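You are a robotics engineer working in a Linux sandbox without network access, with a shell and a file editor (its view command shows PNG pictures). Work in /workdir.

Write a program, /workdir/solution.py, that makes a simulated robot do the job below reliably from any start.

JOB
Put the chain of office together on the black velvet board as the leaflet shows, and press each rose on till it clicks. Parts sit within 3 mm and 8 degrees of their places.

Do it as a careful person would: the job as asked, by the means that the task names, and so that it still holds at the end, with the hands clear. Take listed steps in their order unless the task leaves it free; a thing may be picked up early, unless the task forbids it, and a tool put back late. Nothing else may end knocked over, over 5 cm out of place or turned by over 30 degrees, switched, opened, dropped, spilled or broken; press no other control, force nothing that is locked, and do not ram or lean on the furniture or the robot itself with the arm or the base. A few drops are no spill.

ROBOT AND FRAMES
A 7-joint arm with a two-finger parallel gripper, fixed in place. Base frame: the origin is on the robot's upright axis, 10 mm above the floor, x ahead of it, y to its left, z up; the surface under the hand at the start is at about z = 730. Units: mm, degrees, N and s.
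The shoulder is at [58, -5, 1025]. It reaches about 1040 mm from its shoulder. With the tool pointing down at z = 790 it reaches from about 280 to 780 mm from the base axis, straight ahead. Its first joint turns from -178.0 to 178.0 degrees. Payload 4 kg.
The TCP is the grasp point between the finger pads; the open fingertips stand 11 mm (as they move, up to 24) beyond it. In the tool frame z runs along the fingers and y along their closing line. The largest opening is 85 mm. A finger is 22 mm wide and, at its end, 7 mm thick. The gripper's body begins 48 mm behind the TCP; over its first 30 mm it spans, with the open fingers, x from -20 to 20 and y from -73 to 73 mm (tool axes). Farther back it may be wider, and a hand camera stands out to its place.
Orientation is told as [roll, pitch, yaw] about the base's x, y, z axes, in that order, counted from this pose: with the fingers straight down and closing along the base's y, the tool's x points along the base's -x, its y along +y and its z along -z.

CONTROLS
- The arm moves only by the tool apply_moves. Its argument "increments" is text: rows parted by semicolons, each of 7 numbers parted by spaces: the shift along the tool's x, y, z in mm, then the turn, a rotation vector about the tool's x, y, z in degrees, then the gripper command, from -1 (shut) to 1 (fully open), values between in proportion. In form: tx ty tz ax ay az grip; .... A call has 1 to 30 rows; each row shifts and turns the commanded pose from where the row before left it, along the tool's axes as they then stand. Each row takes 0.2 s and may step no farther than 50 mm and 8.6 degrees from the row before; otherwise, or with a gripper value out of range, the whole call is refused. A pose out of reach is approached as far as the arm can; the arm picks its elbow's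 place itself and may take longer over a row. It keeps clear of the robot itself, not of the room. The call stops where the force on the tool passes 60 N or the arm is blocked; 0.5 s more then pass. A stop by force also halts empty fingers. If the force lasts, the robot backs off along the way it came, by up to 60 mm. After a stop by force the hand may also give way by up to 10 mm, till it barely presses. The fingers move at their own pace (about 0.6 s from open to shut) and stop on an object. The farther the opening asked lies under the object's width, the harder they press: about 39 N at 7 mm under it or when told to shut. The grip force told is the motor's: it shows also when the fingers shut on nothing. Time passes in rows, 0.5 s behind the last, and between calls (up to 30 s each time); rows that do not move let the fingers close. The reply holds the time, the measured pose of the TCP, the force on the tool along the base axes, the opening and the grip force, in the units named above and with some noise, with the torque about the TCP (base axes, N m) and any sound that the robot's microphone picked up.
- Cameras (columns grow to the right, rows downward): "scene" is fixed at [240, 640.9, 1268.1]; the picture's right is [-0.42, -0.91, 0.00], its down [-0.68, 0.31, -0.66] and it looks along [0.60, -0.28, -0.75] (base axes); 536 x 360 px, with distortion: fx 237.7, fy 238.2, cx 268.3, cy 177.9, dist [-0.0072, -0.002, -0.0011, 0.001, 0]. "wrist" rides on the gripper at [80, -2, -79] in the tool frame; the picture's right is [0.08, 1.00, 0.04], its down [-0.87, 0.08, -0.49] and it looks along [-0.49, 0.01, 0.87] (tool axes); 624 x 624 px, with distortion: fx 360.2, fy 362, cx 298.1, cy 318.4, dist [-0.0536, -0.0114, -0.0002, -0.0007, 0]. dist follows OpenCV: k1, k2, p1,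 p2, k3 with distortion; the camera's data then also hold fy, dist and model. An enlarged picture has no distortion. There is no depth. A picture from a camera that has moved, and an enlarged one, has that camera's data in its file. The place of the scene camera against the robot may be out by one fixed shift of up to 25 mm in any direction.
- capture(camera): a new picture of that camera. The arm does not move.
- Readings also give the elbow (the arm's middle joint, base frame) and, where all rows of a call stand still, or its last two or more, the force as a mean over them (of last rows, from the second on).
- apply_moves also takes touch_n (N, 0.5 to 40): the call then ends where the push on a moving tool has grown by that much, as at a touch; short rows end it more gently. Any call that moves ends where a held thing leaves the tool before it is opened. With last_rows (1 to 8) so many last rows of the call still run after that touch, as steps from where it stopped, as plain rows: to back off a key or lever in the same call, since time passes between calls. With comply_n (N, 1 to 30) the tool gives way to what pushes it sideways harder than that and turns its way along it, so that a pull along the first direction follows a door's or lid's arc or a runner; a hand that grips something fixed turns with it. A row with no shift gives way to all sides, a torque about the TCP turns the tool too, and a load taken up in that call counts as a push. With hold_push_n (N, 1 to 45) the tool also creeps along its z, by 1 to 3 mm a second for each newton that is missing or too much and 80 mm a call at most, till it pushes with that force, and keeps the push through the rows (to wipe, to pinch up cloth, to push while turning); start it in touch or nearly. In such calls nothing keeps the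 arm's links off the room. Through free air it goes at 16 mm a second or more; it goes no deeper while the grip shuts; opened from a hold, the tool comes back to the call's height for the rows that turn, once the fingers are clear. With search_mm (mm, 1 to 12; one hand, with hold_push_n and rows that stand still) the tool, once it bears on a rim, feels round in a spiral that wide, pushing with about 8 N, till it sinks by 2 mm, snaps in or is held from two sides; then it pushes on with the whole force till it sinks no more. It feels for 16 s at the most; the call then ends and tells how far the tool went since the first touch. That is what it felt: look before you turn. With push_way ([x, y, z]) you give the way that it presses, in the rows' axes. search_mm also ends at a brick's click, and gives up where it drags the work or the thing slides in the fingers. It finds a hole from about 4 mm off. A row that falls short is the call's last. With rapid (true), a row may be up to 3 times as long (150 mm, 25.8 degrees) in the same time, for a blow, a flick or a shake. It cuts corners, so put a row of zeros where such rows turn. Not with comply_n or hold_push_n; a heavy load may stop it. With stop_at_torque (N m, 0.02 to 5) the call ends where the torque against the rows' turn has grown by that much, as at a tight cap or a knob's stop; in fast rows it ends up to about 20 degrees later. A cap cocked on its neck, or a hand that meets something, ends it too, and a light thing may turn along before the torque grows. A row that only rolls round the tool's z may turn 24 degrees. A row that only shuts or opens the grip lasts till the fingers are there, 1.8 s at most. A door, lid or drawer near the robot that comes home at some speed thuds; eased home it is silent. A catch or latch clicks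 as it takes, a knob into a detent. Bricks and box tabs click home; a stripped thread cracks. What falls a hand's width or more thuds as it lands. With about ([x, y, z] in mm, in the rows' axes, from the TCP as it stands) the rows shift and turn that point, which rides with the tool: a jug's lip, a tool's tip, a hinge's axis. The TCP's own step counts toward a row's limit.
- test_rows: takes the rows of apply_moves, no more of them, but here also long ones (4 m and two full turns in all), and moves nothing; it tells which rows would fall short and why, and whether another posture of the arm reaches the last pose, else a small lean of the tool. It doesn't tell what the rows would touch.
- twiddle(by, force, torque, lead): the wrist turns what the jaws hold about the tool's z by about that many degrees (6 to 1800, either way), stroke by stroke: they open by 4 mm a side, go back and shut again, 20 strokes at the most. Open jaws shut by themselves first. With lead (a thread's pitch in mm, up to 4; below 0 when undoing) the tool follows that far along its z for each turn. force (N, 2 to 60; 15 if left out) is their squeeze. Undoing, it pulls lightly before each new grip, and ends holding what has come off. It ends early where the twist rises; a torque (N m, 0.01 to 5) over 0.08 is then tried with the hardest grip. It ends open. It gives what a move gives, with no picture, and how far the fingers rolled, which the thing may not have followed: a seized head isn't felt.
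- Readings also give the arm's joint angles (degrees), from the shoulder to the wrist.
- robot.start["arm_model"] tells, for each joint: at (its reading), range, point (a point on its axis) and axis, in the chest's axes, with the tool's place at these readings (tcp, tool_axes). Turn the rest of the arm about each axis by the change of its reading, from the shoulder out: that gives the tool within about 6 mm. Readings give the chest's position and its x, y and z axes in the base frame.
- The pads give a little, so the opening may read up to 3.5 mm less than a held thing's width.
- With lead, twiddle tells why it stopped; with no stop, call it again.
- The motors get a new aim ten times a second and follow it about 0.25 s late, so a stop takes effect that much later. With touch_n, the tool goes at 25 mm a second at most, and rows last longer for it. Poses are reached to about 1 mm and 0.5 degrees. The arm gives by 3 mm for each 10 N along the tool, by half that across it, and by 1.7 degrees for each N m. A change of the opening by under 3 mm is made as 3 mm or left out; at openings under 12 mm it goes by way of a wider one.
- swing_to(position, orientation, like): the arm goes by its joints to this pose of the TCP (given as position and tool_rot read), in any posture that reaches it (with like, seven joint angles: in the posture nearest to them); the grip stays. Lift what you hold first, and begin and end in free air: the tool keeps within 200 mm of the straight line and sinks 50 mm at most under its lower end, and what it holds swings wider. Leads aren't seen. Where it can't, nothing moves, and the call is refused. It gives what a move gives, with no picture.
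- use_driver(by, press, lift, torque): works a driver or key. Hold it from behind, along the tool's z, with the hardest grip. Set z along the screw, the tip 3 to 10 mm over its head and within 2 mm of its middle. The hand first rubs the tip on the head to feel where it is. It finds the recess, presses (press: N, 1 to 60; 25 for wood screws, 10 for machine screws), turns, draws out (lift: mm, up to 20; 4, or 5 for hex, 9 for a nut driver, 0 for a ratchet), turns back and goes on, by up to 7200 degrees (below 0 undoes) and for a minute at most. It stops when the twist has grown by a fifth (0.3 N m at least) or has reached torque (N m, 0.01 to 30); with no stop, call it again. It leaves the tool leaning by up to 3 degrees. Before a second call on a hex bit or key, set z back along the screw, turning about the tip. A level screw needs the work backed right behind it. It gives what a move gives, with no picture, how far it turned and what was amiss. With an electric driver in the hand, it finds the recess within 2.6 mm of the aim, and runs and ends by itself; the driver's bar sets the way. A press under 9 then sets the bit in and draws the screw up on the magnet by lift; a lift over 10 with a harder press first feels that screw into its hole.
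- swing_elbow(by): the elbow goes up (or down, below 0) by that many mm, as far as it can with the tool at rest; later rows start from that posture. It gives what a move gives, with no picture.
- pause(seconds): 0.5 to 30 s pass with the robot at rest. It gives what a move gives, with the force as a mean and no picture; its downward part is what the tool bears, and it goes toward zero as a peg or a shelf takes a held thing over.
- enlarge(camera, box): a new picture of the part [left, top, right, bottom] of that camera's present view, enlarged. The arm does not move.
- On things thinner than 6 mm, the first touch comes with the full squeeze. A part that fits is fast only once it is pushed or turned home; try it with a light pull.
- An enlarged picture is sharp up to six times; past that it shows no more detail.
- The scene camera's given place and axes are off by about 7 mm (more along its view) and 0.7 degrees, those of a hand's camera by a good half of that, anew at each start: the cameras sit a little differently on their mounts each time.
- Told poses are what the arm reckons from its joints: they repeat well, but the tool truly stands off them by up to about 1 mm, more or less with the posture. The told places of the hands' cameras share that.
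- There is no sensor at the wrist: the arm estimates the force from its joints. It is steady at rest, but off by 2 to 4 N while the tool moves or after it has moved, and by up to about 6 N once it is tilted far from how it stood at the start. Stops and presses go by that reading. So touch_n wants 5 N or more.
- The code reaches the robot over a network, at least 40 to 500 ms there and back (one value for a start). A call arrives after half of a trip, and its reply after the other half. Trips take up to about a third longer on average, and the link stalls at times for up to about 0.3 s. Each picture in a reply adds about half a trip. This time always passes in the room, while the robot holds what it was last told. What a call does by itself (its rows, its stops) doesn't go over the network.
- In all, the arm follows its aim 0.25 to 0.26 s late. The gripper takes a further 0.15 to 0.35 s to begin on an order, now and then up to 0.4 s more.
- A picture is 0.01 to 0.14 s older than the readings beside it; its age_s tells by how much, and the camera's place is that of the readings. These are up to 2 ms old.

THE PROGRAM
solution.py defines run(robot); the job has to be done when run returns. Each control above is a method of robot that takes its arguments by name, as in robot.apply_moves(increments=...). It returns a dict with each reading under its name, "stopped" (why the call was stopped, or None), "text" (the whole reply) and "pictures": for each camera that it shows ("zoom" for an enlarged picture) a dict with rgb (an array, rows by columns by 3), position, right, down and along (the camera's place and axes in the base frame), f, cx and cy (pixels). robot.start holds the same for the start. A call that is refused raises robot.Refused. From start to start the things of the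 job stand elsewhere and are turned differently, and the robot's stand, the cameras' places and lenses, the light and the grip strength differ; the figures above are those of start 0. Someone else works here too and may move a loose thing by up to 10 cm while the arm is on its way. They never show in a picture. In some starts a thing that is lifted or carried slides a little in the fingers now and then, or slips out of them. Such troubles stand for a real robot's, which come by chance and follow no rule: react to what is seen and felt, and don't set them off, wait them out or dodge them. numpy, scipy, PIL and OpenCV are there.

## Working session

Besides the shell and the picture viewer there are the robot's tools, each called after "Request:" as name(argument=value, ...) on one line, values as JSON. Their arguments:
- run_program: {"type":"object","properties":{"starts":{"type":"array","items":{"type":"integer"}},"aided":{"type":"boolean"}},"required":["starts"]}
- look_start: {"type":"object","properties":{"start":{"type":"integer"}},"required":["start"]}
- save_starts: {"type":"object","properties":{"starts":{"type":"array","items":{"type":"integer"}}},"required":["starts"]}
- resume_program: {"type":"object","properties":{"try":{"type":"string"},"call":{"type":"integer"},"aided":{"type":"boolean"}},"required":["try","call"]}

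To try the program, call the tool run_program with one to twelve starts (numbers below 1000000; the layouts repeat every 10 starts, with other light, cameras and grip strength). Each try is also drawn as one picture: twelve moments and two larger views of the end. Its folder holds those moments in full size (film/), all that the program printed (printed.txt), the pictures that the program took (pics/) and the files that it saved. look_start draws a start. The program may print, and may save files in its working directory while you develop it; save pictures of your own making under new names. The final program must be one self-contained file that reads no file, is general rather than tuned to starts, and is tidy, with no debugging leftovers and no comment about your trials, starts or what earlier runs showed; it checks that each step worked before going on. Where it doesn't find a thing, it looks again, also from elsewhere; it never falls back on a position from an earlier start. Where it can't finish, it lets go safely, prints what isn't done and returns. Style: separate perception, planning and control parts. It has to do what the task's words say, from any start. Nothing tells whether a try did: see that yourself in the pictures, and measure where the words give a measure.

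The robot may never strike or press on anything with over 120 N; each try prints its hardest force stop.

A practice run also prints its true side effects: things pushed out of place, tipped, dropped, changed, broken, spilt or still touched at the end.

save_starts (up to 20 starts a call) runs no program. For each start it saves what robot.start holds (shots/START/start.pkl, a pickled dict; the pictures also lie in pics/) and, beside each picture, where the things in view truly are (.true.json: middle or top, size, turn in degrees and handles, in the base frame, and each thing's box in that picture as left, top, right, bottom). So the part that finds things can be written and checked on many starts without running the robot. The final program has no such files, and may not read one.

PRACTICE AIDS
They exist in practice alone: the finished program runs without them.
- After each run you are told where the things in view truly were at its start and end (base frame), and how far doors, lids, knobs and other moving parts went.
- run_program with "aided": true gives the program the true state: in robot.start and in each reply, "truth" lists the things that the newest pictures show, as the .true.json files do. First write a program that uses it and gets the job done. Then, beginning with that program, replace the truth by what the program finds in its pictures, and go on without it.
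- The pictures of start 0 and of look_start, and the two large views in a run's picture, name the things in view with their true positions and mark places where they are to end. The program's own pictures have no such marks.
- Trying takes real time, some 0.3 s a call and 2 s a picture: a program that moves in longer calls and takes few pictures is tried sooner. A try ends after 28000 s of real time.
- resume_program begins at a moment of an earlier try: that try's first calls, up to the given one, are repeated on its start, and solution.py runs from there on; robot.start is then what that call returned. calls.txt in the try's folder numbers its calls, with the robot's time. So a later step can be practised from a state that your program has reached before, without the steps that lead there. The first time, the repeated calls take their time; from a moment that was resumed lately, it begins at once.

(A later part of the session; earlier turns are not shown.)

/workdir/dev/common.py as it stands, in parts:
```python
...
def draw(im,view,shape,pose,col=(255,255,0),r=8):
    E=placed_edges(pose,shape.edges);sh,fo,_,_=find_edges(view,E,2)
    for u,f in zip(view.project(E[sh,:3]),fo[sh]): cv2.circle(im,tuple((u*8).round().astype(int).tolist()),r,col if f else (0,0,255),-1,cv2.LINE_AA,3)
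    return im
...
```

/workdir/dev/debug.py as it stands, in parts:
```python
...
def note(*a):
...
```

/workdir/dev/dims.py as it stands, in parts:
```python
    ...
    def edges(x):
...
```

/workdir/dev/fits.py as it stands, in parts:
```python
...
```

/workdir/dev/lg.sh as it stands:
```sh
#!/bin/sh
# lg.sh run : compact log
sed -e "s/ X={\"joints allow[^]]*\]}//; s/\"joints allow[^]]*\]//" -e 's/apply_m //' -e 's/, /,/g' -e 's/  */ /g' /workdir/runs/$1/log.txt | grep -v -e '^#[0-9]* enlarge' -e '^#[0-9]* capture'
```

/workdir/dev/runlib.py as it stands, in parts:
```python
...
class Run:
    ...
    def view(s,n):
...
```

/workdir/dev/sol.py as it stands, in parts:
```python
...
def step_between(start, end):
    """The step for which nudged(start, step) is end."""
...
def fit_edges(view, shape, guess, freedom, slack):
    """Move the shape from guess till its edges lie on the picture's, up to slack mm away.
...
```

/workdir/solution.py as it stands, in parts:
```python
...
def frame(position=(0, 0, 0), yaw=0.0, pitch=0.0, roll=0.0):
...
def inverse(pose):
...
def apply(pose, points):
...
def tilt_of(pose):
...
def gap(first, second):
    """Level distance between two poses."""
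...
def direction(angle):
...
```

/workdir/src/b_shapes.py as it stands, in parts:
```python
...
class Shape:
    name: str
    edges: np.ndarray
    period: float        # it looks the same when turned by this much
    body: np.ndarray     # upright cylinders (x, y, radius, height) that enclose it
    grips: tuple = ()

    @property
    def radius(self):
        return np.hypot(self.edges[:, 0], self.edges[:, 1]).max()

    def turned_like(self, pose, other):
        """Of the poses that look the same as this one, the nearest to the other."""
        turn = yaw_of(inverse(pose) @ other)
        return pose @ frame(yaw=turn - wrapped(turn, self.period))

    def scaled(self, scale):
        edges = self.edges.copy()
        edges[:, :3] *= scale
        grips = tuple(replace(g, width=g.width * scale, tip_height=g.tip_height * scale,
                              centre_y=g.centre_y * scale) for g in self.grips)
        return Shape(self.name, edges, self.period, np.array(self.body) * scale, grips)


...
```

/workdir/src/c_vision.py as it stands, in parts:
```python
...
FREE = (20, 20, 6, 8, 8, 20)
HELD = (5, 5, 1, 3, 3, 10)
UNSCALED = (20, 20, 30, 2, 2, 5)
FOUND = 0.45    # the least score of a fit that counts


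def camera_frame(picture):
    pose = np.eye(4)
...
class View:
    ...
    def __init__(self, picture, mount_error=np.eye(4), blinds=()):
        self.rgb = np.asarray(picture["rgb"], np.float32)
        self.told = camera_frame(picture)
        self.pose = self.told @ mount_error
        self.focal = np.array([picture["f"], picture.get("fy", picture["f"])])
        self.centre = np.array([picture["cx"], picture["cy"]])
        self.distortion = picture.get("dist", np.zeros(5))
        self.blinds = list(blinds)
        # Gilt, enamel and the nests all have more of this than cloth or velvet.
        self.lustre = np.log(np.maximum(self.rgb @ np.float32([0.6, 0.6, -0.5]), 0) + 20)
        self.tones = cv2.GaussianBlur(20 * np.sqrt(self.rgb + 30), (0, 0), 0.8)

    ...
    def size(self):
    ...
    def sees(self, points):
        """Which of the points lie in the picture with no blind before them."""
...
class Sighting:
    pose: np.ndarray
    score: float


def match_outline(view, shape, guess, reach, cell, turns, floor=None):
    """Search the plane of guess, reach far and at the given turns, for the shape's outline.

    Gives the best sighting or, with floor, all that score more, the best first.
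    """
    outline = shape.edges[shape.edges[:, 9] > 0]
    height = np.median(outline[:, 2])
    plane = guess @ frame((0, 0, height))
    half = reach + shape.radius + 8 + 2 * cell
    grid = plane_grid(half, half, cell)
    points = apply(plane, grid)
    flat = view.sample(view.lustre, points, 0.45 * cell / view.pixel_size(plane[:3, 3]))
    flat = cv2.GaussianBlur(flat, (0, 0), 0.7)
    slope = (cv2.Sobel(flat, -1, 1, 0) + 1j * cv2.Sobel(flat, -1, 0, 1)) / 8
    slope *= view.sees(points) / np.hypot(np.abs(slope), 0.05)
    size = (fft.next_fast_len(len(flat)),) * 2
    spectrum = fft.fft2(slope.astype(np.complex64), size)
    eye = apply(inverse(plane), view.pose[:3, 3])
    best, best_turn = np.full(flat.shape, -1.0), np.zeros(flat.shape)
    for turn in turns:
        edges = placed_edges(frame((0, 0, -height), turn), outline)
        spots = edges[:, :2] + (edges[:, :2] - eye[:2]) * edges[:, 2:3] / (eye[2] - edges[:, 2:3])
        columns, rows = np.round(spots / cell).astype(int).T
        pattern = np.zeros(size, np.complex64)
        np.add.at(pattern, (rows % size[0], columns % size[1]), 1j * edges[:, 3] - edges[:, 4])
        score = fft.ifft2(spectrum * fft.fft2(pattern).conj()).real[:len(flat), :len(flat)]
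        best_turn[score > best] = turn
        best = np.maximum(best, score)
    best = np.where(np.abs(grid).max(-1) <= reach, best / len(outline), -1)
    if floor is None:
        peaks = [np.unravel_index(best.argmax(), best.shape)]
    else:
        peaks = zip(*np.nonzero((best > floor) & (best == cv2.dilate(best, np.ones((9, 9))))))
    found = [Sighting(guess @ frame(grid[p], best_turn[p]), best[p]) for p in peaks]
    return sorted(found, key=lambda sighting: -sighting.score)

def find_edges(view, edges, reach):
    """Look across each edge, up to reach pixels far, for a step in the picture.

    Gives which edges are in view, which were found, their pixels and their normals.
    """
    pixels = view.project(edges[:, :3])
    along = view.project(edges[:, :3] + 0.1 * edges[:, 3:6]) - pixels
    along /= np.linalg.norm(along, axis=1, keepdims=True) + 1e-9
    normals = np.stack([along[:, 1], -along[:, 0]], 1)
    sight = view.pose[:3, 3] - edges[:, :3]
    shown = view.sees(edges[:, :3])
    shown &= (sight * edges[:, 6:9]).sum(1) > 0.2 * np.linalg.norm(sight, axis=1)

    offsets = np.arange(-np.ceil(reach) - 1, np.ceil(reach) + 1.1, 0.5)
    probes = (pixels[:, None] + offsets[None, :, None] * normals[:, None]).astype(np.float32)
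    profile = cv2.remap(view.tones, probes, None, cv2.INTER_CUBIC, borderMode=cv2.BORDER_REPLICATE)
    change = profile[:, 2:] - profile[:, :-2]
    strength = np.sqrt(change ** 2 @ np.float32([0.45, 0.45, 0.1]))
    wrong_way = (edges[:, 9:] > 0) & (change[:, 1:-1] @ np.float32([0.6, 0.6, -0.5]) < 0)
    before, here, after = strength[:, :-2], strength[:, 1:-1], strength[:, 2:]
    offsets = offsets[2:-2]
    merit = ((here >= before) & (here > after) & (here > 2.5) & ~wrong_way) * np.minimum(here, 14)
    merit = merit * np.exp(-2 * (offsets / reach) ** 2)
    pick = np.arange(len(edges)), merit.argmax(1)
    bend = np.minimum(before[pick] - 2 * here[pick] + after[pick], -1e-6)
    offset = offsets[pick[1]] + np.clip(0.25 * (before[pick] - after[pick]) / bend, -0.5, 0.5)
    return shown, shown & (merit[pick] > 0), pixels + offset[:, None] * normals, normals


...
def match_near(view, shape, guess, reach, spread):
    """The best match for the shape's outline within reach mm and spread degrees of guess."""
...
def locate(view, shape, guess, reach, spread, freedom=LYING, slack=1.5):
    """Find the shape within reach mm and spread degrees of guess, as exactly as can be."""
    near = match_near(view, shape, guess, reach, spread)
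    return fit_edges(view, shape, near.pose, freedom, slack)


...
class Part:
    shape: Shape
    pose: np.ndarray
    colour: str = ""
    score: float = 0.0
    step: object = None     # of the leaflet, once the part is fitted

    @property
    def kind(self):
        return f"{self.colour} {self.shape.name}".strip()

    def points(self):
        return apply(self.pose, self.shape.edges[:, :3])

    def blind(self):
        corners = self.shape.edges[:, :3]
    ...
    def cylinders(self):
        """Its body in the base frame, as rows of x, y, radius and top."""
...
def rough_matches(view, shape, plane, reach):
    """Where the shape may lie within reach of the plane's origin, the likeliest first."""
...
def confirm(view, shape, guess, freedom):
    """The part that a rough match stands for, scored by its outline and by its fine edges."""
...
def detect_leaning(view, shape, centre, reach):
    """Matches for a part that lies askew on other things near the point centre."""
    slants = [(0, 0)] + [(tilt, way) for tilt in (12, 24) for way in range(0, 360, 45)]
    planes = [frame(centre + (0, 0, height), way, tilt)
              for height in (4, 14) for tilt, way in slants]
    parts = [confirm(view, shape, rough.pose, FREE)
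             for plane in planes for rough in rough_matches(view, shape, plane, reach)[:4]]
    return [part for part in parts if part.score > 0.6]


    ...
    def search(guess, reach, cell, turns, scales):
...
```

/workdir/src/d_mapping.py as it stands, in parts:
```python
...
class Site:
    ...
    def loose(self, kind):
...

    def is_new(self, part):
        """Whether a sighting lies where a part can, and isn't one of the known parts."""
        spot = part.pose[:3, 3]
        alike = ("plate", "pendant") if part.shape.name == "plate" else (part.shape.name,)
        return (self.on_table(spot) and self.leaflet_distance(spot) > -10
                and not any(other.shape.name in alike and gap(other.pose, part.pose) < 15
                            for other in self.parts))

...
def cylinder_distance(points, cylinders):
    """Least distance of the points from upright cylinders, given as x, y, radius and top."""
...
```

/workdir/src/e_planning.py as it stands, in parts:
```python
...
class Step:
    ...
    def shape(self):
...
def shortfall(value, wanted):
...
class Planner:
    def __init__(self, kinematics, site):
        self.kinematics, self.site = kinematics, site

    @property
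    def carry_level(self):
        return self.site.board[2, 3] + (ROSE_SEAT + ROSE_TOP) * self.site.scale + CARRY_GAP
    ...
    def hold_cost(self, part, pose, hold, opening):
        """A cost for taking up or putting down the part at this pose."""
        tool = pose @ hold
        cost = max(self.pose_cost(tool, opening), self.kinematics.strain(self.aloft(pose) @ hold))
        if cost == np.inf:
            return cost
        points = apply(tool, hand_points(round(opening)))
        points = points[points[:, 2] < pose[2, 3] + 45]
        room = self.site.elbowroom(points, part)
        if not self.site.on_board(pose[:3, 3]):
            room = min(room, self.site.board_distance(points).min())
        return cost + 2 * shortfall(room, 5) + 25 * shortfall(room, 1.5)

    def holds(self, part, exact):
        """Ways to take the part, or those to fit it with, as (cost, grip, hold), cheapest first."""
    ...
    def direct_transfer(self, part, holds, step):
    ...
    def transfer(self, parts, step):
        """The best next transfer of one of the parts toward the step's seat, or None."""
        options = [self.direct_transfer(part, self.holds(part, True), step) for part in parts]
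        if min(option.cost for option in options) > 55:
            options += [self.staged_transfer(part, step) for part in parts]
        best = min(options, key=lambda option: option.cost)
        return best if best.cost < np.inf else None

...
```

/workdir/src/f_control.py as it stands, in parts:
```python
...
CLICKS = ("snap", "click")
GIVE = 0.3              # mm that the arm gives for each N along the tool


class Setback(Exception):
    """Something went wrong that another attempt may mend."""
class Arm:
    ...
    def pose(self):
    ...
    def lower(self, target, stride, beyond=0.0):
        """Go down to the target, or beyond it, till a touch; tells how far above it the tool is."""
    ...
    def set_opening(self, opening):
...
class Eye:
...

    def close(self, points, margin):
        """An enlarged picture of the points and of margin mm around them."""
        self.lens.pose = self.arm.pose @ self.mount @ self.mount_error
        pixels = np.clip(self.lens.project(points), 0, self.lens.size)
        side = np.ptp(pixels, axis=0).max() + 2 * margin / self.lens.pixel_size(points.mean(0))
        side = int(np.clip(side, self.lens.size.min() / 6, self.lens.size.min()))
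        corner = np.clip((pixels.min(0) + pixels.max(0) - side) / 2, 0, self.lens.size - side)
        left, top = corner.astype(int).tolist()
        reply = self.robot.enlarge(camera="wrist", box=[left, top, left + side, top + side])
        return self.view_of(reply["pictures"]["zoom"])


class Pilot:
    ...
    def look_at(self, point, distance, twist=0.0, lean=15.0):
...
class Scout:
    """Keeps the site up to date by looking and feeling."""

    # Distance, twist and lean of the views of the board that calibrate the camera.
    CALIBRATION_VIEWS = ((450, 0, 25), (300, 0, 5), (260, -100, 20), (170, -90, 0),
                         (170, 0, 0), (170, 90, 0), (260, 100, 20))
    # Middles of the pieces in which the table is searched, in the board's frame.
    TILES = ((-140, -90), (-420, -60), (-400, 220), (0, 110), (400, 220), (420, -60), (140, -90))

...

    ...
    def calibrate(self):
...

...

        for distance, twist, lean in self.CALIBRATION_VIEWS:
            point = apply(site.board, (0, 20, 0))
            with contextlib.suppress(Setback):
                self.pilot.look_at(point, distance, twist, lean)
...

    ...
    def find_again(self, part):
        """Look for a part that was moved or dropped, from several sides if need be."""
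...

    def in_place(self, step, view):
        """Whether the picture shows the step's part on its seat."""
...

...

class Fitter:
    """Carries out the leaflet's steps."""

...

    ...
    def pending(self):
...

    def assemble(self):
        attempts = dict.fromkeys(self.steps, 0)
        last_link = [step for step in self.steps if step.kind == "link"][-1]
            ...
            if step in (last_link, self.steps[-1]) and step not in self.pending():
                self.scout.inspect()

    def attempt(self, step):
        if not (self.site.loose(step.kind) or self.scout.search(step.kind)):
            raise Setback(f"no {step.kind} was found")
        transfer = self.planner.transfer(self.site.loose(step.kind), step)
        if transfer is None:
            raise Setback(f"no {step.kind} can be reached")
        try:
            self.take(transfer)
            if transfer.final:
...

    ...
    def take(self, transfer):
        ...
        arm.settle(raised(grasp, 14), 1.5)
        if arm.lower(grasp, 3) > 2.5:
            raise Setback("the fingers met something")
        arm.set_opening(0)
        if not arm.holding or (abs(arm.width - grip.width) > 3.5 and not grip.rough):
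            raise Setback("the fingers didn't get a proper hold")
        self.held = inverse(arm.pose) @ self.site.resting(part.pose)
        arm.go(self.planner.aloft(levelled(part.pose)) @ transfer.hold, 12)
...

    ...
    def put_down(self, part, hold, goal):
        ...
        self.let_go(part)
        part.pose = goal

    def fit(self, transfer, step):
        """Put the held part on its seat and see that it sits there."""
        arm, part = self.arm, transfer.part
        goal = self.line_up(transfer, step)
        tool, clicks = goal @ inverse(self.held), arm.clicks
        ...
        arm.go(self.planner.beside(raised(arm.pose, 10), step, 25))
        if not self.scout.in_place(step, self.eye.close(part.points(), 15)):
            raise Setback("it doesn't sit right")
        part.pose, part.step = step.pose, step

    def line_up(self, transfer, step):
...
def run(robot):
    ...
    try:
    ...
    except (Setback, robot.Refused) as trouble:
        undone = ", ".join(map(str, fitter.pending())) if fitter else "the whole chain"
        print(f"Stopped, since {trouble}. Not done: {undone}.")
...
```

```bash
cd /workdir && for r in 22 23 25; do sh dev/lg.sh 011_start$r | awk '/^#2[0-4][0-9]/{n=$1} /^#2[5-9][0-9]/{exit} /locate (link|plate|pendant) s=0.[3-6]/{print n, $0}' | cut -c1-120 | head -12; echo; done; grep -e '^#2[0-4][0-9] enl' runs/011_start25/log.txt | cut -c1-5 | tr '\n' ' '
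```

```text
  locate pendant s=0.61 [296.23 418.75 797.42] yaw=-51.1 d= [-0.2 0.14 -0.53 0.55 -0.59 0.5 ]
  locate pendant s=0.68 [332.79 460.77 767.3 ] yaw=-51.7 d= [ 0.13 -0.05 0.06 -0.05 -0.09 -0.21]
  locate plate s=0.64 [396.98 408.61 761.73] yaw=-27.6 d= [ 0.43 -0.68 0.6 -1.09 3.2 0.01]
#219  locate pendant s=0.67 [333.5 461.77 761.27] yaw=-51.7 d= [ 0.15 0.36 0.14 0.18 -0.3 -0.21]
#219  locate link s=0.55 [312.01 496.3 767.38] yaw=-63.3 d= [-0.14 -0.31 -1.67 -0.26 -0.09 0.22]
#219  locate plate s=0.59 [296.63 535.07 762.7 ] yaw=-75.7 d= [-0.19 0.33 1.56 0.15 0.04 -0.22]
#221  locate link s=0.69 [436.05 395.08 767.76] yaw=-14.8 d= [ 0.91 -0.1 -1.28 -0.1 -0.59 0.73]

  locate link s=0.67 [613.03 52.21 760.65] yaw=-41.2 d= [ 0.48 0.85 -0.31 -0.04 0.08 0.12]
#228  locate link s=0.54 [548.29 193.45 757.7 ] yaw=-89.2 d= [ 0.95 0.35 -3.26 1.4 -0.29 0.06]
#228  locate plate s=0.60 [552.07 152.78 754.26] yaw=-77.2 d= [ 1.03 -0.27 1.04 -0.13 -0.14 0.08]
#228  locate link s=0.50 [566.3 114.67 759.29] yaw=-65.3 d= [ 1.41 -0.62 -1.67 -0.99 0.55 -0.06]
#230  locate link s=0.56 [682.11 13.16 759.73] yaw=-17.2 d= [ 0. 0.83 -1.23 0.35 -0.71 0.09]
#230  locate link s=0.54 [613. 51.93 760.19] yaw=-41.2 d= [ 0.45 0.57 -0.77 0.39 0.03 0.07]
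#232  locate link s=0.67 [547.82 192.63 760.54] yaw=-89.4 d= [ 0.47 -0.47 -0.42 -0.06 0.05 -0.16]

  locate link s=0.65 [589.37 153.08 771.88] yaw=-79.7 d= [ 0.11 -0.18 -0.22 -0.02 -0.09 0.07]
#203  locate link s=0.66 [527.84 355.45 754.05] yaw=148.1 d= [ 0.49 0.36 0.23 -0.82 0.25 0.12]
#222  locate plate s=0.48 [664.82 357.64 753.5 ] yaw=-140.2 d= [ 1.67 1.6 -0.32 2.79 -2.96 -0.12]
#222  locate link s=0.56 [633.11 323.22 760.6 ] yaw=-128.0 d= [ 0.51 0.36 -1.9 0.07 -0.61 0.07]
#222  locate link s=0.49 [593.14 242.01 758.97] yaw=-104.3 d= [-0.16 -0.51 -3.53 -1.28 1.47 -0.21]
#222  locate plate s=0.60 [607.84 285.36 754.44] yaw=-115.5 d= [0.12 0.1 0.63 0.12 0.17 0.58]
#224  locate link s=0.50 [625.1 70.21 761.34] yaw=-56.2 d= [ 1.63 0.02 -1.16 -0.46 -0.04 -0.16]
#224  locate link s=0.46 [590.62 153.79 759.49] yaw=-79.8 d= [ 0.55 0.64 -3. 0.86 1.12 0.26]
#226  locate plate s=0.42 [662.24 354.58 756.83] yaw=-138.4 d= [-0.9 -1.45 3.01 0.31 0.77 1.67]
#226  locate link s=0.47 [593.47 242.78 760.63] yaw=-104.3 d= [ 0.17 0.25 -1.87 -0.57 0.73 -0.23]
#228  locate link s=0.65 [590.88 152.83 762.5 ] yaw=-79.7 d= [ 0.81 -0.32 -0. -0.15 0.23 0.39]

#204  #206  #212  #214  #221  #223  #225  #227  #229  #231  #233  #239  #241  #249  
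```

```bash
cd /workdir && python dev/fits.py 011_start25 2 750 223 -223
```

```text
(no output)
```

View /workdir/dev/m.png

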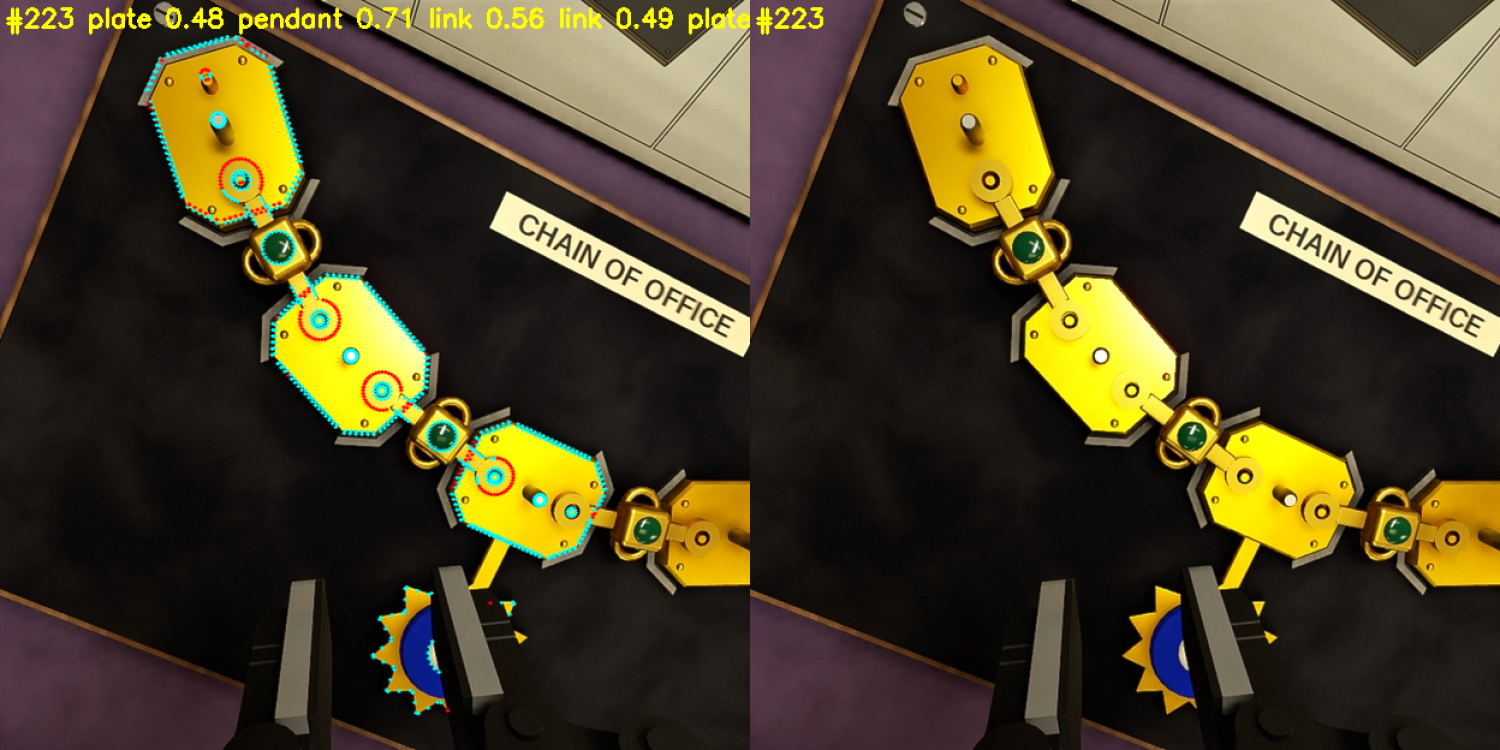

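```bash
cd /workdir && cat > dev/t8.py <<'E'
from runlib import *
from dataclasses import replace
pos={};neg={}
def chk(v,sh,pose):
    if sh.name in('link','rose'): sh=replace(sh,edges=sh.edges*([1]*9+[0]))
    a=fit_edges(v,sh,pose,(20,20,1,4,4,20),2.5)
    e=step_between(pose,a.pose)
    return (a.score,np.hypot(*e[:2]),e[2],np.hypot(*e[3:5]),abs(e[5]))
for run,last in (('010_start0',999),('011_start22',352),('011_start23',335),('011_start25',379),('011_start29',286)):
    R=Run(run)
    for f in R.F:
        if f[0]>last: break
        for st in R.steps:
            d=step_between(st.pose,f[3])
            if np.hypot(*d[:2])>7: continue
            if st.shape==f[1] and d[2]<(5.5 if f[1]!='rose' else 8.5):
                r=chk(R.view(f[0]),R.site.shapes[f[1]],st.pose)
                pos.setdefault(f[1],[]).append(r)
                if r[0]<0.55 or r[3]>2: print(run,f[0],st,np.array(r))
            if st.seat==f[1]:
                neg.setdefault(st.shape,[]).append(chk(R.view(f[0]),R.site.shapes[st.shape],st.pose))
for D in (pos,neg):
  for k,v in D.items():
    v=np.array(v);print('  ',k,len(v),'min',v.min(0),'med',np.median(v,0),'max',v.max(0))
E
python dev/t8.py
```

```text
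011_start22 343 white rose on plate 4 [0.69 1.12 0.49 2.09 0.32]
011_start23 326 white rose on plate 4 [0.86 0.34 0.41 2.11 0.09]
011_start29 80 plate in nest 1 [0.66 1.33 1.42 2.9  0.32]
011_start29 112 plate in nest 4 [0.45 0.46 1.36 1.91 2.02]
011_start29 141 plate in nest 5 [0.45 0.97 0.52 4.4  1.42]
011_start29 221 link between plates 4 and 5 [0.48 0.93 0.91 2.36 0.76]
011_start29 223 pendant in nest 3 [0.52 0.75 0.52 0.36 0.18]
011_start29 223 link between plates 2 and 3 [ 0.54  1.04 -0.66  0.84  0.42]
011_start29 223 plate in nest 2 [ 0.52  0.37 -0.05  1.53  0.08]
011_start29 225 link between plates 3 and 4 [ 0.52  0.78 -0.7   0.33  0.48]
011_start29 225 link between plates 4 and 5 [ 0.24  1.4  -0.33  5.68  0.1 ]
011_start29 285 red rose on plate 5 [ 0.39  1.09 -0.41  6.58  3.82]
   pendant 10 min [ 0.52  0.06 -0.47  0.27  0.04] med [ 0.75  0.47 -0.01  0.35  0.24] max [0.83 0.75 0.52 0.6  0.51]
   plate 40 min [ 0.45  0.03 -0.47  0.07  0.  ] med [0.84 0.5  0.07 0.22 0.13] max [1.   1.64 1.77 4.4  2.02]
   link 40 min [ 0.24  0.19 -1.47  0.05  0.  ] med [ 0.84  0.86 -0.48  0.33  0.2 ] max [1.   1.87 0.91 5.68 0.76]
   rose 52 min [ 0.39  0.03 -0.69  0.06  0.02] med [ 0.95  0.68 -0.02  0.28  0.3 ] max [1.   1.65 1.02 6.58 3.82]
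   pendant 5 min [ 0.11  0.6  -1.28  0.73  0.03] med [ 0.21  0.96 -0.75  1.35  0.07] max [ 0.21  1.34  1.14 10.62  5.61]
   plate 21 min [ 0.08  0.09 -1.62  1.13  0.05] med [0.16 1.39 0.71 5.31 0.71] max [0.23 3.05 2.59 9.55 4.61]
   link 20 min [ 0.1   0.14 -2.03  1.5   0.16] med [0.14 0.6  0.11 4.29 1.25] max [0.16 2.39 1.1  8.81 3.48]
   rose 23 min [ 0.12  0.3  -1.35  1.    0.06] med [0.16 1.71 0.14 4.57 3.01] max [ 0.26  2.65  1.6  10.15  7.03]
```

```bash
cd /workdir && grep -c "left the tool" runs/*/log.txt | grep -v ':0'; for r in $(grep -l "left the tool" runs/*/log.txt | cut -d/ -f2); do echo == $r; sh dev/lg.sh $r | grep -B3 "left the tool" | cut -c1-210; done | head -60; for r in 010_start0 011_start22 011_start23 011_start25 011_start29; do echo $r; sh dev/lg.sh $r | grep " down" | head -14 | sed 's/.*in hand//' | tr '\n' ' ' | cut -c1-700; echo; done
```

```text
runs/009_start0/log.txt:3
runs/010_start0/log.txt:2
== 009_start0
#178 n=5 d=[ 0.3 0.1 13.8] g=25.4 {'touch_n': 7.0} -> t=266.7 p=[567.0,-157.2,759.9] r=[-0.1,0.1,-167.2] F=[-0.9,1.3,-0.3] w=25.2/0.1 q=[-21,49,-6,88,7,43,25]
#179 n=1 d=[0. 0. 0.] g=0.0 -> t=267.8 p=[567.1,-157.1,760.0] r=[-0.1,0.1,-167.2] F=[-0.7,1.2,-0.1] w=15.7/38.9 q=[-21,49,-6,88,7,43,25]
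#180 n=5 d=[ 0.1 -0.1 -58.7] g=0.0 -> t=269.4 p=[567.3,-157.6,818.1] r=[-0.1,0.2,-167.3] F=[0.5,1.9,-1.8] w=15.7/38.6 q=[-22,44,-7,86,6,50,25]
#181 n=13 d=[ 215.7 -320.7 0.4] g=0.0 -> t=270.8 p=[549.7,-64.8,818.6] r=[-0.1,-0.1,-151.6] F=[0.5,1.7,-1.6] w=0.0/28.3 q=[-14,41,-11,94,10,46,28] STOP=stopped in row 4: the held thing left the tool; the comman
 SETBACK the arm stopped on its way: stopped in row 4: the held thing left the tool; the commanded pose is now the measured one
--
 ~~~~~~~~~~~^^^^^^^^^^^^^^^^^^^^^^^^^^^
 File "solution.py",line 1116,in travel
 raise Setback(f"the arm stopped on its way: {arm.reading['stopped']}")
<run_path>.Setback: the arm stopped on its way: stopped in row 4: the held thing left the tool; the commanded pose is now the measured one
== 010_start0
#62 n=6 d=[-0.7 -0.3 15.7] g=63.5 {'touch_n': 7.0} -> t=142.5 p=[397.9,374.3,764.4] r=[0.2,0.0,-17.7] F=[0.0,1.0,-0.9] w=63.5/0.1 q=[36,48,-19,94,21,41,97]
#63 n=1 d=[0. 0. 0.] g=0.0 -> t=144.2 p=[397.8,374.5,764.5] r=[0.2,-0.2,-17.8] F=[0.2,1.1,-1.1] w=52.4/38.6 q=[37,48,-18,94,21,41,97]
#64 n=3 d=[ 0.6 0.8 -33.4] g=0.0 -> t=145.3 p=[398.0,375.9,798.3] r=[-0.2,-0.1,-17.8] F=[-1.2,1.0,-1.3] w=52.4/38.6 q=[36,45,-20,92,20,46,98]
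#65 n=21 d=[-97.2 37.6 0.6] g=0.0 -> t=147.4 p=[412.7,325.4,798.1] r=[0.0,0.3,-74.9] F=[0.6,1.8,-0.8] w=41.6/0.0 q=[39,41,-5,98,4,41,59] STOP=row 8: the held thing left the tool
--
#199 n=6 d=[-0.4 0.8 15.9] g=26.9 {'touch_n': 7.0} -> t=339.7 p=[657.1,-264.1,759.1] r=[-0.1,0.3,-171.6] F=[-0.2,0.2,1.6] w=27.2/0.0 q=[-22,63,6,55,-7,62,36]
#200 n=1 d=[0. 0. 0.] g=0.0 -> t=340.8 p=[657.0,-264.1,759.1] r=[-0.1,0.2,-171.6] F=[-0.1,0.1,1.7] w=15.7/39.0 q=[-22,63,6,55,-7,62,36]
#201 n=4 d=[ 0.2 0.2 -45.6] g=0.0 -> t=342.2 p=[656.8,-265.3,805.4] r=[-0.1,0.3,-171.6] F=[-0.6,1.3,-1.3] w=15.7/38.2 q=[-22,60,6,54,-6,67,36]
#202 n=17 d=[-383.2 -271.3 0.2] g=0.0 -> t=343.7 p=[602.8,-140.8,805.1] r=[0.3,0.2,165.9] F=[1.3,0.6,-1.8] w=0.0/28.4 q=[-8,48,12,80,-10,53,8] STOP=row 5: the held thing left the tool
010_start0
 [ 0.52 -0.18 0.8 0.21 0.14 -0.62]  [-0.47 0.58 1.33 0.06 0.25 0.03]  [ 0.29 -0.6 0.23 -0.25 -0.51 0.08]  [-0.27 0.55 0.89 0.05 0.19 0.09]  [-0.57 0.52 -0.94 1.8 -0.07 0.13]  [-0.69 -0.53 0.73 0.18 0.05 0.14]  [ 0.09 0.53 0.66 -0.08 0.02 0.05]  [ 0.41 -0.45 0.3 0.43 0.01 0.07]  [ 0.18 -0.51 0.56 0.09 -0.32 0.09]  [-0.77 -0.15 -0.07 0.2 0.11 0.14]  [ 0.31 0.83 -2.43 -0.3 0.05 0.41]  [-0.7 0.33 -0.13 -0.18 0.02 0.03]  [ 0.54 0.32 0.31 0.12 -0.49 0.09]  [-0.31 -0.85 0.74 -0.28 0.22 -0.15] 

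011_start22
 [-0.05 -0.24 -0.27 0.84 0.27 0.48]  [-0.2 -0.06 -0.65 -0.17 0.04 0.04]  [ 0.05 0.07 -0.19 0.25 -0.23 -0.07]  [-0.1 0.08 -0.81 0.54 -0.05 -0.04]  [-0.64 -0.04 -0.25 -0.1 0.13 -0.23]  [ 0.93 0.04 -0.13 0.04 -0.26 -0.05]  [-0. -0.09 -0.75 -0.08 0.17 0.11]  [-0.47 -0.13 -0.62 -0.33 0.27 0.02]  [ 0.07 -0.04 -0.56 0.11 0.15 0.1 ]  [-0.41 -0.05 -1.62 0.03 0.49 0.02]  [-0.14 0.17 -1.03 -0.41 0.21 -0.04]  [ 0.15 -0.42 -1.02 -0.06 0.06 0.3 ]  [ 0.34 -0.28 -1.19 0.05 -0.04 -0.03]  [-0.09 0.02 -0.72 -0. 0.38 -0.02] 

011_start23
 [ 0.06 0.98 -0.22 -0.11 0.07 0.54]  [-0.86 0.11 -0.11 0.24 0.08 -0.02]  [ 0.38 -0.07 0.07 -0.02 0.34 0.06]  [ 0.06 0.04 -0.15 -0.19 -0.1 -0.21]  [ 0.58 0.08 -0.07 0.11 -0.05 0.28]  [-0.9 0.01 -0.19 -0.38 -0.09 -0.08]  [ 0.05 0.03 -0.14 -0.31 -0.18 -0.1 ]  [-0.58 0.01 -0.64 -0.09 0.06 0. ]  [-1.33 0.07 0.51 0.13 -0.45 0.02]  [-0.12 0.73 -1.06 -0.18 -0.43 0.05]  [ 0.66 -0.08 -0.3 -0.26 -0.1 -0.02]  [ 0.44 0.12 0.43 0.72 -0.09 -0.08]  [-0.07 0.39 -0.15 -0.21 0.37 0.52]  [-0.25 0.57 -0.02 0.27 0.34 0.14] 

011_start25
 [ 0.35 -0.21 -0.43 0.62 -0.05 -0.46]  [-0.31 0.31 -0.15 0.21 0.47 0.03]  [-0.24 -0.26 -0.1 0.38 0.02 -0.17]  [-0.46 0.23 -0.83 -0.66 0.17 -0.17]  [-0.15 -0.25 -0.43 0.29 0.06 -0.04]  [-0.7 -0.27 -0.05 0.22 0.13 -0.19]  [ 0.9 -0.27 -0.15 0.18 -0.54 -0.1 ]  [ 0.33 -0.18 -0.33 0.64 -0.2 -0.15]  [ 0.35 -0.35 -0.84 -0.29 -0.38 -0.07]  [-0.1 -0.76 -0.88 -0.23 0.25 -0.21]  [ 0.05 -1.15 -0.51 -0.41 -0.15 -0.03]  [-0.63 0.3 -0.59 0.01 0.09 0.2 ]  [-0.15 -0.44 -0.68 -0.27 -0.19 0.1 ]  [ 0.36 0.26 -0.82 -0.25 -0.04 -0.21] 

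011_start29
 [-1.06 -0.26 -0.15 0.24 0.28 0.34]  [-0.4 -1. -0.95 0.08 -0.03 -0.18]  [-0.2 -1. -0.22 -0.31 -0.4 -0.69]  [-0.86 -0.91 -1.31 0.24 0.11 -0.87]  [-0.47 -1. -0.14 -0.18 -0.19 -0.08]  [ 0.34 -1.09 -1.08 -0.44 0.1 -0.15]  [ 0.19 -1.03 -0.57 -0.2 0.01 -0.54]  [ 0.14 0.98 -0.26 -0.05 -0.12 -0.68]  [ 0.36 -1. -0.49 -0.28 0.24 -0.42]  [-1.37 0.83 0.88 -0.45 0.53 -0.44]  [ 0.78 0.74 -1.57 0.24 0.04 -0.86]  [-1.28 -0.69 -0.32 -0.12 0.07 -0.18] 
```

```bash
cd /workdir && cp -r src src_v1 && python - <<'E'
import re
def sub(path, old, new, count=1):
    s=open(path).read()
    assert s.count(old)>=1, (path, old)
    open(path,'w').write(s.replace(old,new,count))

V='src/c_vision.py'
sub(V,'HELD = (5, 5, 1, 3, 3, 10)\n','HELD = (5, 5, 1, 3, 3, 10)\nSEATED = (20, 20, 1, 4, 4, 20)\n')
sub(V,'''    score: float


def match_outline(view, shape, guess, reach, cell, turns, floor=None):
    """Search the plane of guess, reach far and at the given turns, for the shape's outline.

    Gives the best sighting or, with floor, all that score more, the best first.
    """
''','''    score: float


def best_of(sightings):
    return max(sightings, key=lambda sighting: sighting.score)


def match_outline(view, shape, guess, reach, cell, turns, floor=None):
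    """Search the plane of guess, reach far and at the given turns, for the shape's outline.

    Gives the best sighting or, with floor, all that score more, the best first.
    """
    order = 1 if shape.bright else 2    # squaring makes opposite slopes alike
''')
sub(V,'spectrum = fft.fft2(slope.astype(np.complex64), size)','spectrum = fft.fft2(slope.astype(np.complex64) ** order, size)')
sub(V,'''        np.add.at(pattern, (rows % size[0], columns % size[1]), 1j * edges[:, 3] - edges[:, 4])
''','''        np.add.at(pattern, (rows % size[0], columns % size[1]),
                  (1j * edges[:, 3] - edges[:, 4]) ** order)
''')
sub(V,'def find_edges(view, edges, reach):','def find_edges(view, edges, reach, bright):')
sub(V,'''    wrong_way = (edges[:, 9:] > 0) & (change[:, 1:-1] @ np.float32([0.6, 0.6, -0.5]) < 0)
''','''    wrong_way = bright & (edges[:, 9:] > 0) & (change[:, 1:-1] @ LUSTRE < 0)
''')
sub(V,'''        # Gilt, enamel and the nests all have more of this than cloth or velvet.
        self.lustre = np.log(np.maximum(self.rgb @ np.float32([0.6, 0.6, -0.5]), 0) + 20)
''','''        self.lustre = np.log(np.maximum(self.rgb @ LUSTRE, 0) + 20)
''')
sub(V,'''FOUND = 0.45    # the least score of a fit that counts
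''','''FOUND = 0.45    # the least score of a fit that counts
# Gilt, enamel and the nests all have more of this mix of colours than cloth or velvet.
LUSTRE = np.float32([0.6, 0.6, -0.5])
''')
sub(V,'find_edges(view, edges, reach)\n        if','find_edges(view, edges, reach, shape.bright)\n        if')
sub(V,'''    near = match_near(view, shape, guess, reach, spread)
    return fit_edges(view, shape, near.pose, freedom, slack)
''','''    def fit(look):
        near = match_near(view, look, guess, reach, spread)
        return best_of(fit_edges(view, look, start, freedom, slack) for start in (near.pose, guess))

    seen = fit(shape)
    return seen if seen.score > 0.7 else best_of([seen, fit(shape.on_gilt())])


def locate_seated(view, shape, seat):
    """Find a part on its seat, where the things under it confuse its outline."""
    look = shape.on_gilt() if shape.name == "link" else shape
    starts = [seat] + [frame(2 * direction(way)) @ seat for way in range(0, 360, 60)]
    return best_of(fit_edges(view, look, start, SEATED, 2) for start in starts)
''')

B='src/b_shapes.py'
sub(B,'''    grips: tuple = ()

''','''    grips: tuple = ()
    bright: bool = True  # whether its outline is sure to be brighter on the inside

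''')
sub(B,'''    def scaled(self, scale):
''','''    def on_gilt(self):
        return replace(self, bright=False)

    def scaled(self, scale):
''')
sub('dev/common.py','find_edges(view,E,2)','find_edges(view,E,2,False)')

M='src/d_mapping.py'
sub(M,'''    def is_new(self, part):
''','''    def uncovered(self):
        """The fitted parts on which no other one is fitted."""
        fitted = [part for part in self.parts if part.step]
        return [part for part in fitted
                if not any(other.pose[2, 3] > part.pose[2, 3] + 2
                           and gap(other.pose, part.pose) < 50 * self.scale for other in fitted)]

    def in_the_way(self):
        """The loose parts that lie where the chain goes, the uppermost first."""
        places = [Part(self.shapes[name], self.board @ place(i, self.scale))
                  for name, place, indices in (("pendant", nest_frame, [2]),
                                               ("plate", nest_frame, range(5)),
                                               ("link", link_frame, range(4))) for i in indices]
        chain = np.vstack([place.cylinders() for place in places])
        parts = [part for part in self.parts
                 if not part.step and cylinder_distance(part.points() * (1, 1, 0), chain) < 12]
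        return sorted(parts, key=lambda part: -part.pose[2, 3])

    def is_new(self, part):
''')

P='src/e_planning.py'
sub(P,'''        self.kinematics, self.site = kinematics, site

''','''        self.kinematics, self.site = kinematics, site
        self.failed_grasps = []     # tool poses

''')
sub(P,'''        return cost + 2 * shortfall(room, 5) + 25 * shortfall(room, 1.5)
''','''        failures = sum(gap(tool, other) < 8 and abs(tool[:3, 1] @ other[:3, 1]) > 0.97
                       for other in self.failed_grasps)
        return cost + 2 * shortfall(room, 5) + 25 * shortfall(room, 1.5) + 60 * failures
''')
sub(P,'''        options = [self.direct_transfer(part, self.holds(part, True), step) for part in parts]
        if min(option.cost for option in options) > 55:
''','''        options = [self.direct_transfer(part, self.holds(part, True), step) for part in parts
                   if tilt_of(part.pose) < 5 and part not in self.site.in_the_way()]
        if all(option.cost > 55 for option in options):
''')

C='src/f_control.py'
sub(C,'''    # Distance, twist and lean of the views of the board that calibrate the camera.
    CALIBRATION_VIEWS = ((450, 0, 25), (300, 0, 5), (260, -100, 20), (170, -90, 0),
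                         (170, 0, 0), (170, 90, 0), (260, 100, 20))
''','''    # The views that calibrate the camera: place along the board, distance, twist and lean.
    CALIBRATION_VIEWS = ((0, 450, 0, 25), (0, 300, 0, 5), (0, 260, -100, 20), (110, 170, -90, 0),
                         (-110, 170, -90, 0), (-110, 170, 0, 0), (110, 170, 0, 0),
                         (110, 170, 90, 0), (-110, 170, 90, 0), (0, 260, 100, 20))
''')
sub(C,'''        for distance, twist, lean in self.CALIBRATION_VIEWS:
            point = apply(site.board, (0, 20, 0))
''','''        for x, distance, twist, lean in self.CALIBRATION_VIEWS:
            point = apply(site.board, (x, 30, 0))
''')
s=open(C).read()
a=s.index('    def in_place(self, step, view):'); b=s.index('class Fitter:')
s=s[:a]+'''    def sits_right(self, part):
        """Whether the part is seen to sit at its pose, from here or else from another side."""
        most_tilt = ANGLE_TOLERANCE if part.shape.name == "rose" else 2.5
        for twist in (None, 0, 70, -70):
            if twist is not None:
                self.pilot.look_at(part.pose[:3, 3], 190, twist, 0)
            if not self.eye.has_in_view(part.points()):
                continue
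            seen = locate_seated(self.eye.close(part.points(), 15), part.shape, part.pose)
            miss = step_between(part.pose, seen.pose)
            if (seen.score > FOUND and np.linalg.norm(miss[:3]) < PLACE_TOLERANCE
                    and np.hypot(*miss[3:5]) < most_tilt and abs(miss[5]) < ANGLE_TOLERANCE):
                return True
        return False

    def inspect(self, near=None):
        """Check the fitted parts that lie open to view, or those of them near a pose."""
        def along_board(part):
            return apply(inverse(self.site.board), part.pose[:3, 3])[0]

        for part in sorted(self.site.uncovered(), key=along_board):
            if near is None or gap(part.pose, near) < 90:
                part.astray = not self.sits_right(part)
                # A rose that has clicked is fast on its plate; other parts can be fitted anew.
                if part.astray and part.shape.name != "rose":
                    print(f"The {part.step} is out of place.")
                    self.find_again(part)


'''+s[b:]
open(C,'w').write(s)
sub(V,'''    step: object = None     # of the leaflet, once the part is fitted
''','''    step: object = None     # of the leaflet, once the part is fitted
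    astray: bool = False    # fitted, but not seen in its place at the last check
''')
sub(C,'''GIVE = 0.3              # mm that the arm gives for each N along the tool
''','''GIVE = 0.3              # mm that the arm gives for each N along the tool
PLACE_TOLERANCE, ANGLE_TOLERANCE = 3.0, 8.0
''')
sub(C,'''    def close(self, points, margin):
''','''    def has_in_view(self, points):
        """Whether most of the points are in the picture, and near enough to be measured."""
        self.lens.pose = self.arm.pose @ self.mount @ self.mount_error
        distance = np.linalg.norm(points.mean(0) - self.lens.pose[:3, 3])
        return distance < 240 and self.lens.sees(points).mean() > 0.7

    def close(self, points, margin):
''')
sub(C,'''        if not (self.site.loose(step.kind) or self.scout.search(step.kind)):
            raise Setback(f"no {step.kind} was found")
        transfer = self.planner.transfer(self.site.loose(step.kind), step)
        if transfer is None:
            raise Setback(f"no {step.kind} can be reached")
        try:
''','''        transfer = self.choose(step)
        try:
''')
sub(C,'''    def attempt(self, step):
''','''    def choose(self, step):
        """The next transfer for the step; what lies in the chain's way is moved first."""
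        parts = self.site.in_the_way()[:1]
        if parts:
            step = next(other for other in self.pending() + self.steps
                        if other.kind == parts[0].kind)
        elif self.site.loose(step.kind) or self.scout.search(step.kind):
            parts = self.site.loose(step.kind)
        else:
            raise Setback(f"no {step.kind} was found")
        transfer = self.planner.transfer(parts, step)
        if transfer is None:
            raise Setback(f"no {step.kind} can be reached")
        return transfer

    def attempt(self, step):
''')
sub(C,'''        if arm.lower(grasp, 3) > 2.5:
            raise Setback("the fingers met something")
        arm.set_opening(0)
        if not arm.holding or (abs(arm.width - grip.width) > 3.5 and not grip.rough):
            raise Setback("the fingers didn't get a proper hold")
''','''        if arm.lower(grasp, 3) < 2.5:
            arm.set_opening(0)
        if not arm.holding or (abs(arm.width - grip.width) > 3.5 and transfer.final):
            self.planner.failed_grasps.append(grasp)
            raise Setback("the fingers didn't get a proper hold")
''')
sub(C,'''        if not self.scout.in_place(step, self.eye.close(part.points(), 15)):
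            raise Setback("it doesn't sit right")
        part.pose, part.step = step.pose, step
''','''        part.pose = goal
        part.astray = not self.scout.sits_right(part)
        if part.astray and step.shape != "rose":
            raise Setback("it doesn't sit right")
        part.step = step
''')
sub(C,'''                self.scout.inspect()

''','''                self.scout.inspect()
        if self.undone():
            raise Setback("a rose has clicked, but isn't seen in its place")

''')
sub(C,'''    def assemble(self):
''','''    def undone(self):
        return self.pending() + [part.step for part in self.site.parts if part.step and part.astray]

    def assemble(self):
''')
sub(C,'map(str, fitter.pending())','map(str, fitter.undone())')
sub(V,'''    parts = [confirm(view, shape, rough.pose, FREE)
             for plane in planes for rough in rough_matches(view, shape, plane, reach)[:4]]
    return [part for part in parts if part.score > 0.6]
''','''    parts = [confirm(view, look, rough.pose, FREE)
             for plane, look in itertools.product(planes, (shape, shape.on_gilt()))
             for rough in rough_matches(view, look, plane, reach)[:4]]
    return [replace(part, shape=shape) for part in parts if part.score > 0.6]
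''')
E
cat >> dev/debug.py <<'E'
_ls = locate_seated
def locate_seated(view, shape, guess):
    r = _ls(view, shape, guess)
    note("seated", shape.name, f"s={r.score:.2f}", "d=", step_between(guess, r.pose))
    _FITS.append((_N[0], shape.name, shape.edges, r.pose, view.pose, view.blinds, r.score))
    return r
E
./build.sh && python -m pyflakes solution.py 2>&1 | head
```

```text
1801 solution.py
python3.13: No module named pyflakes
```

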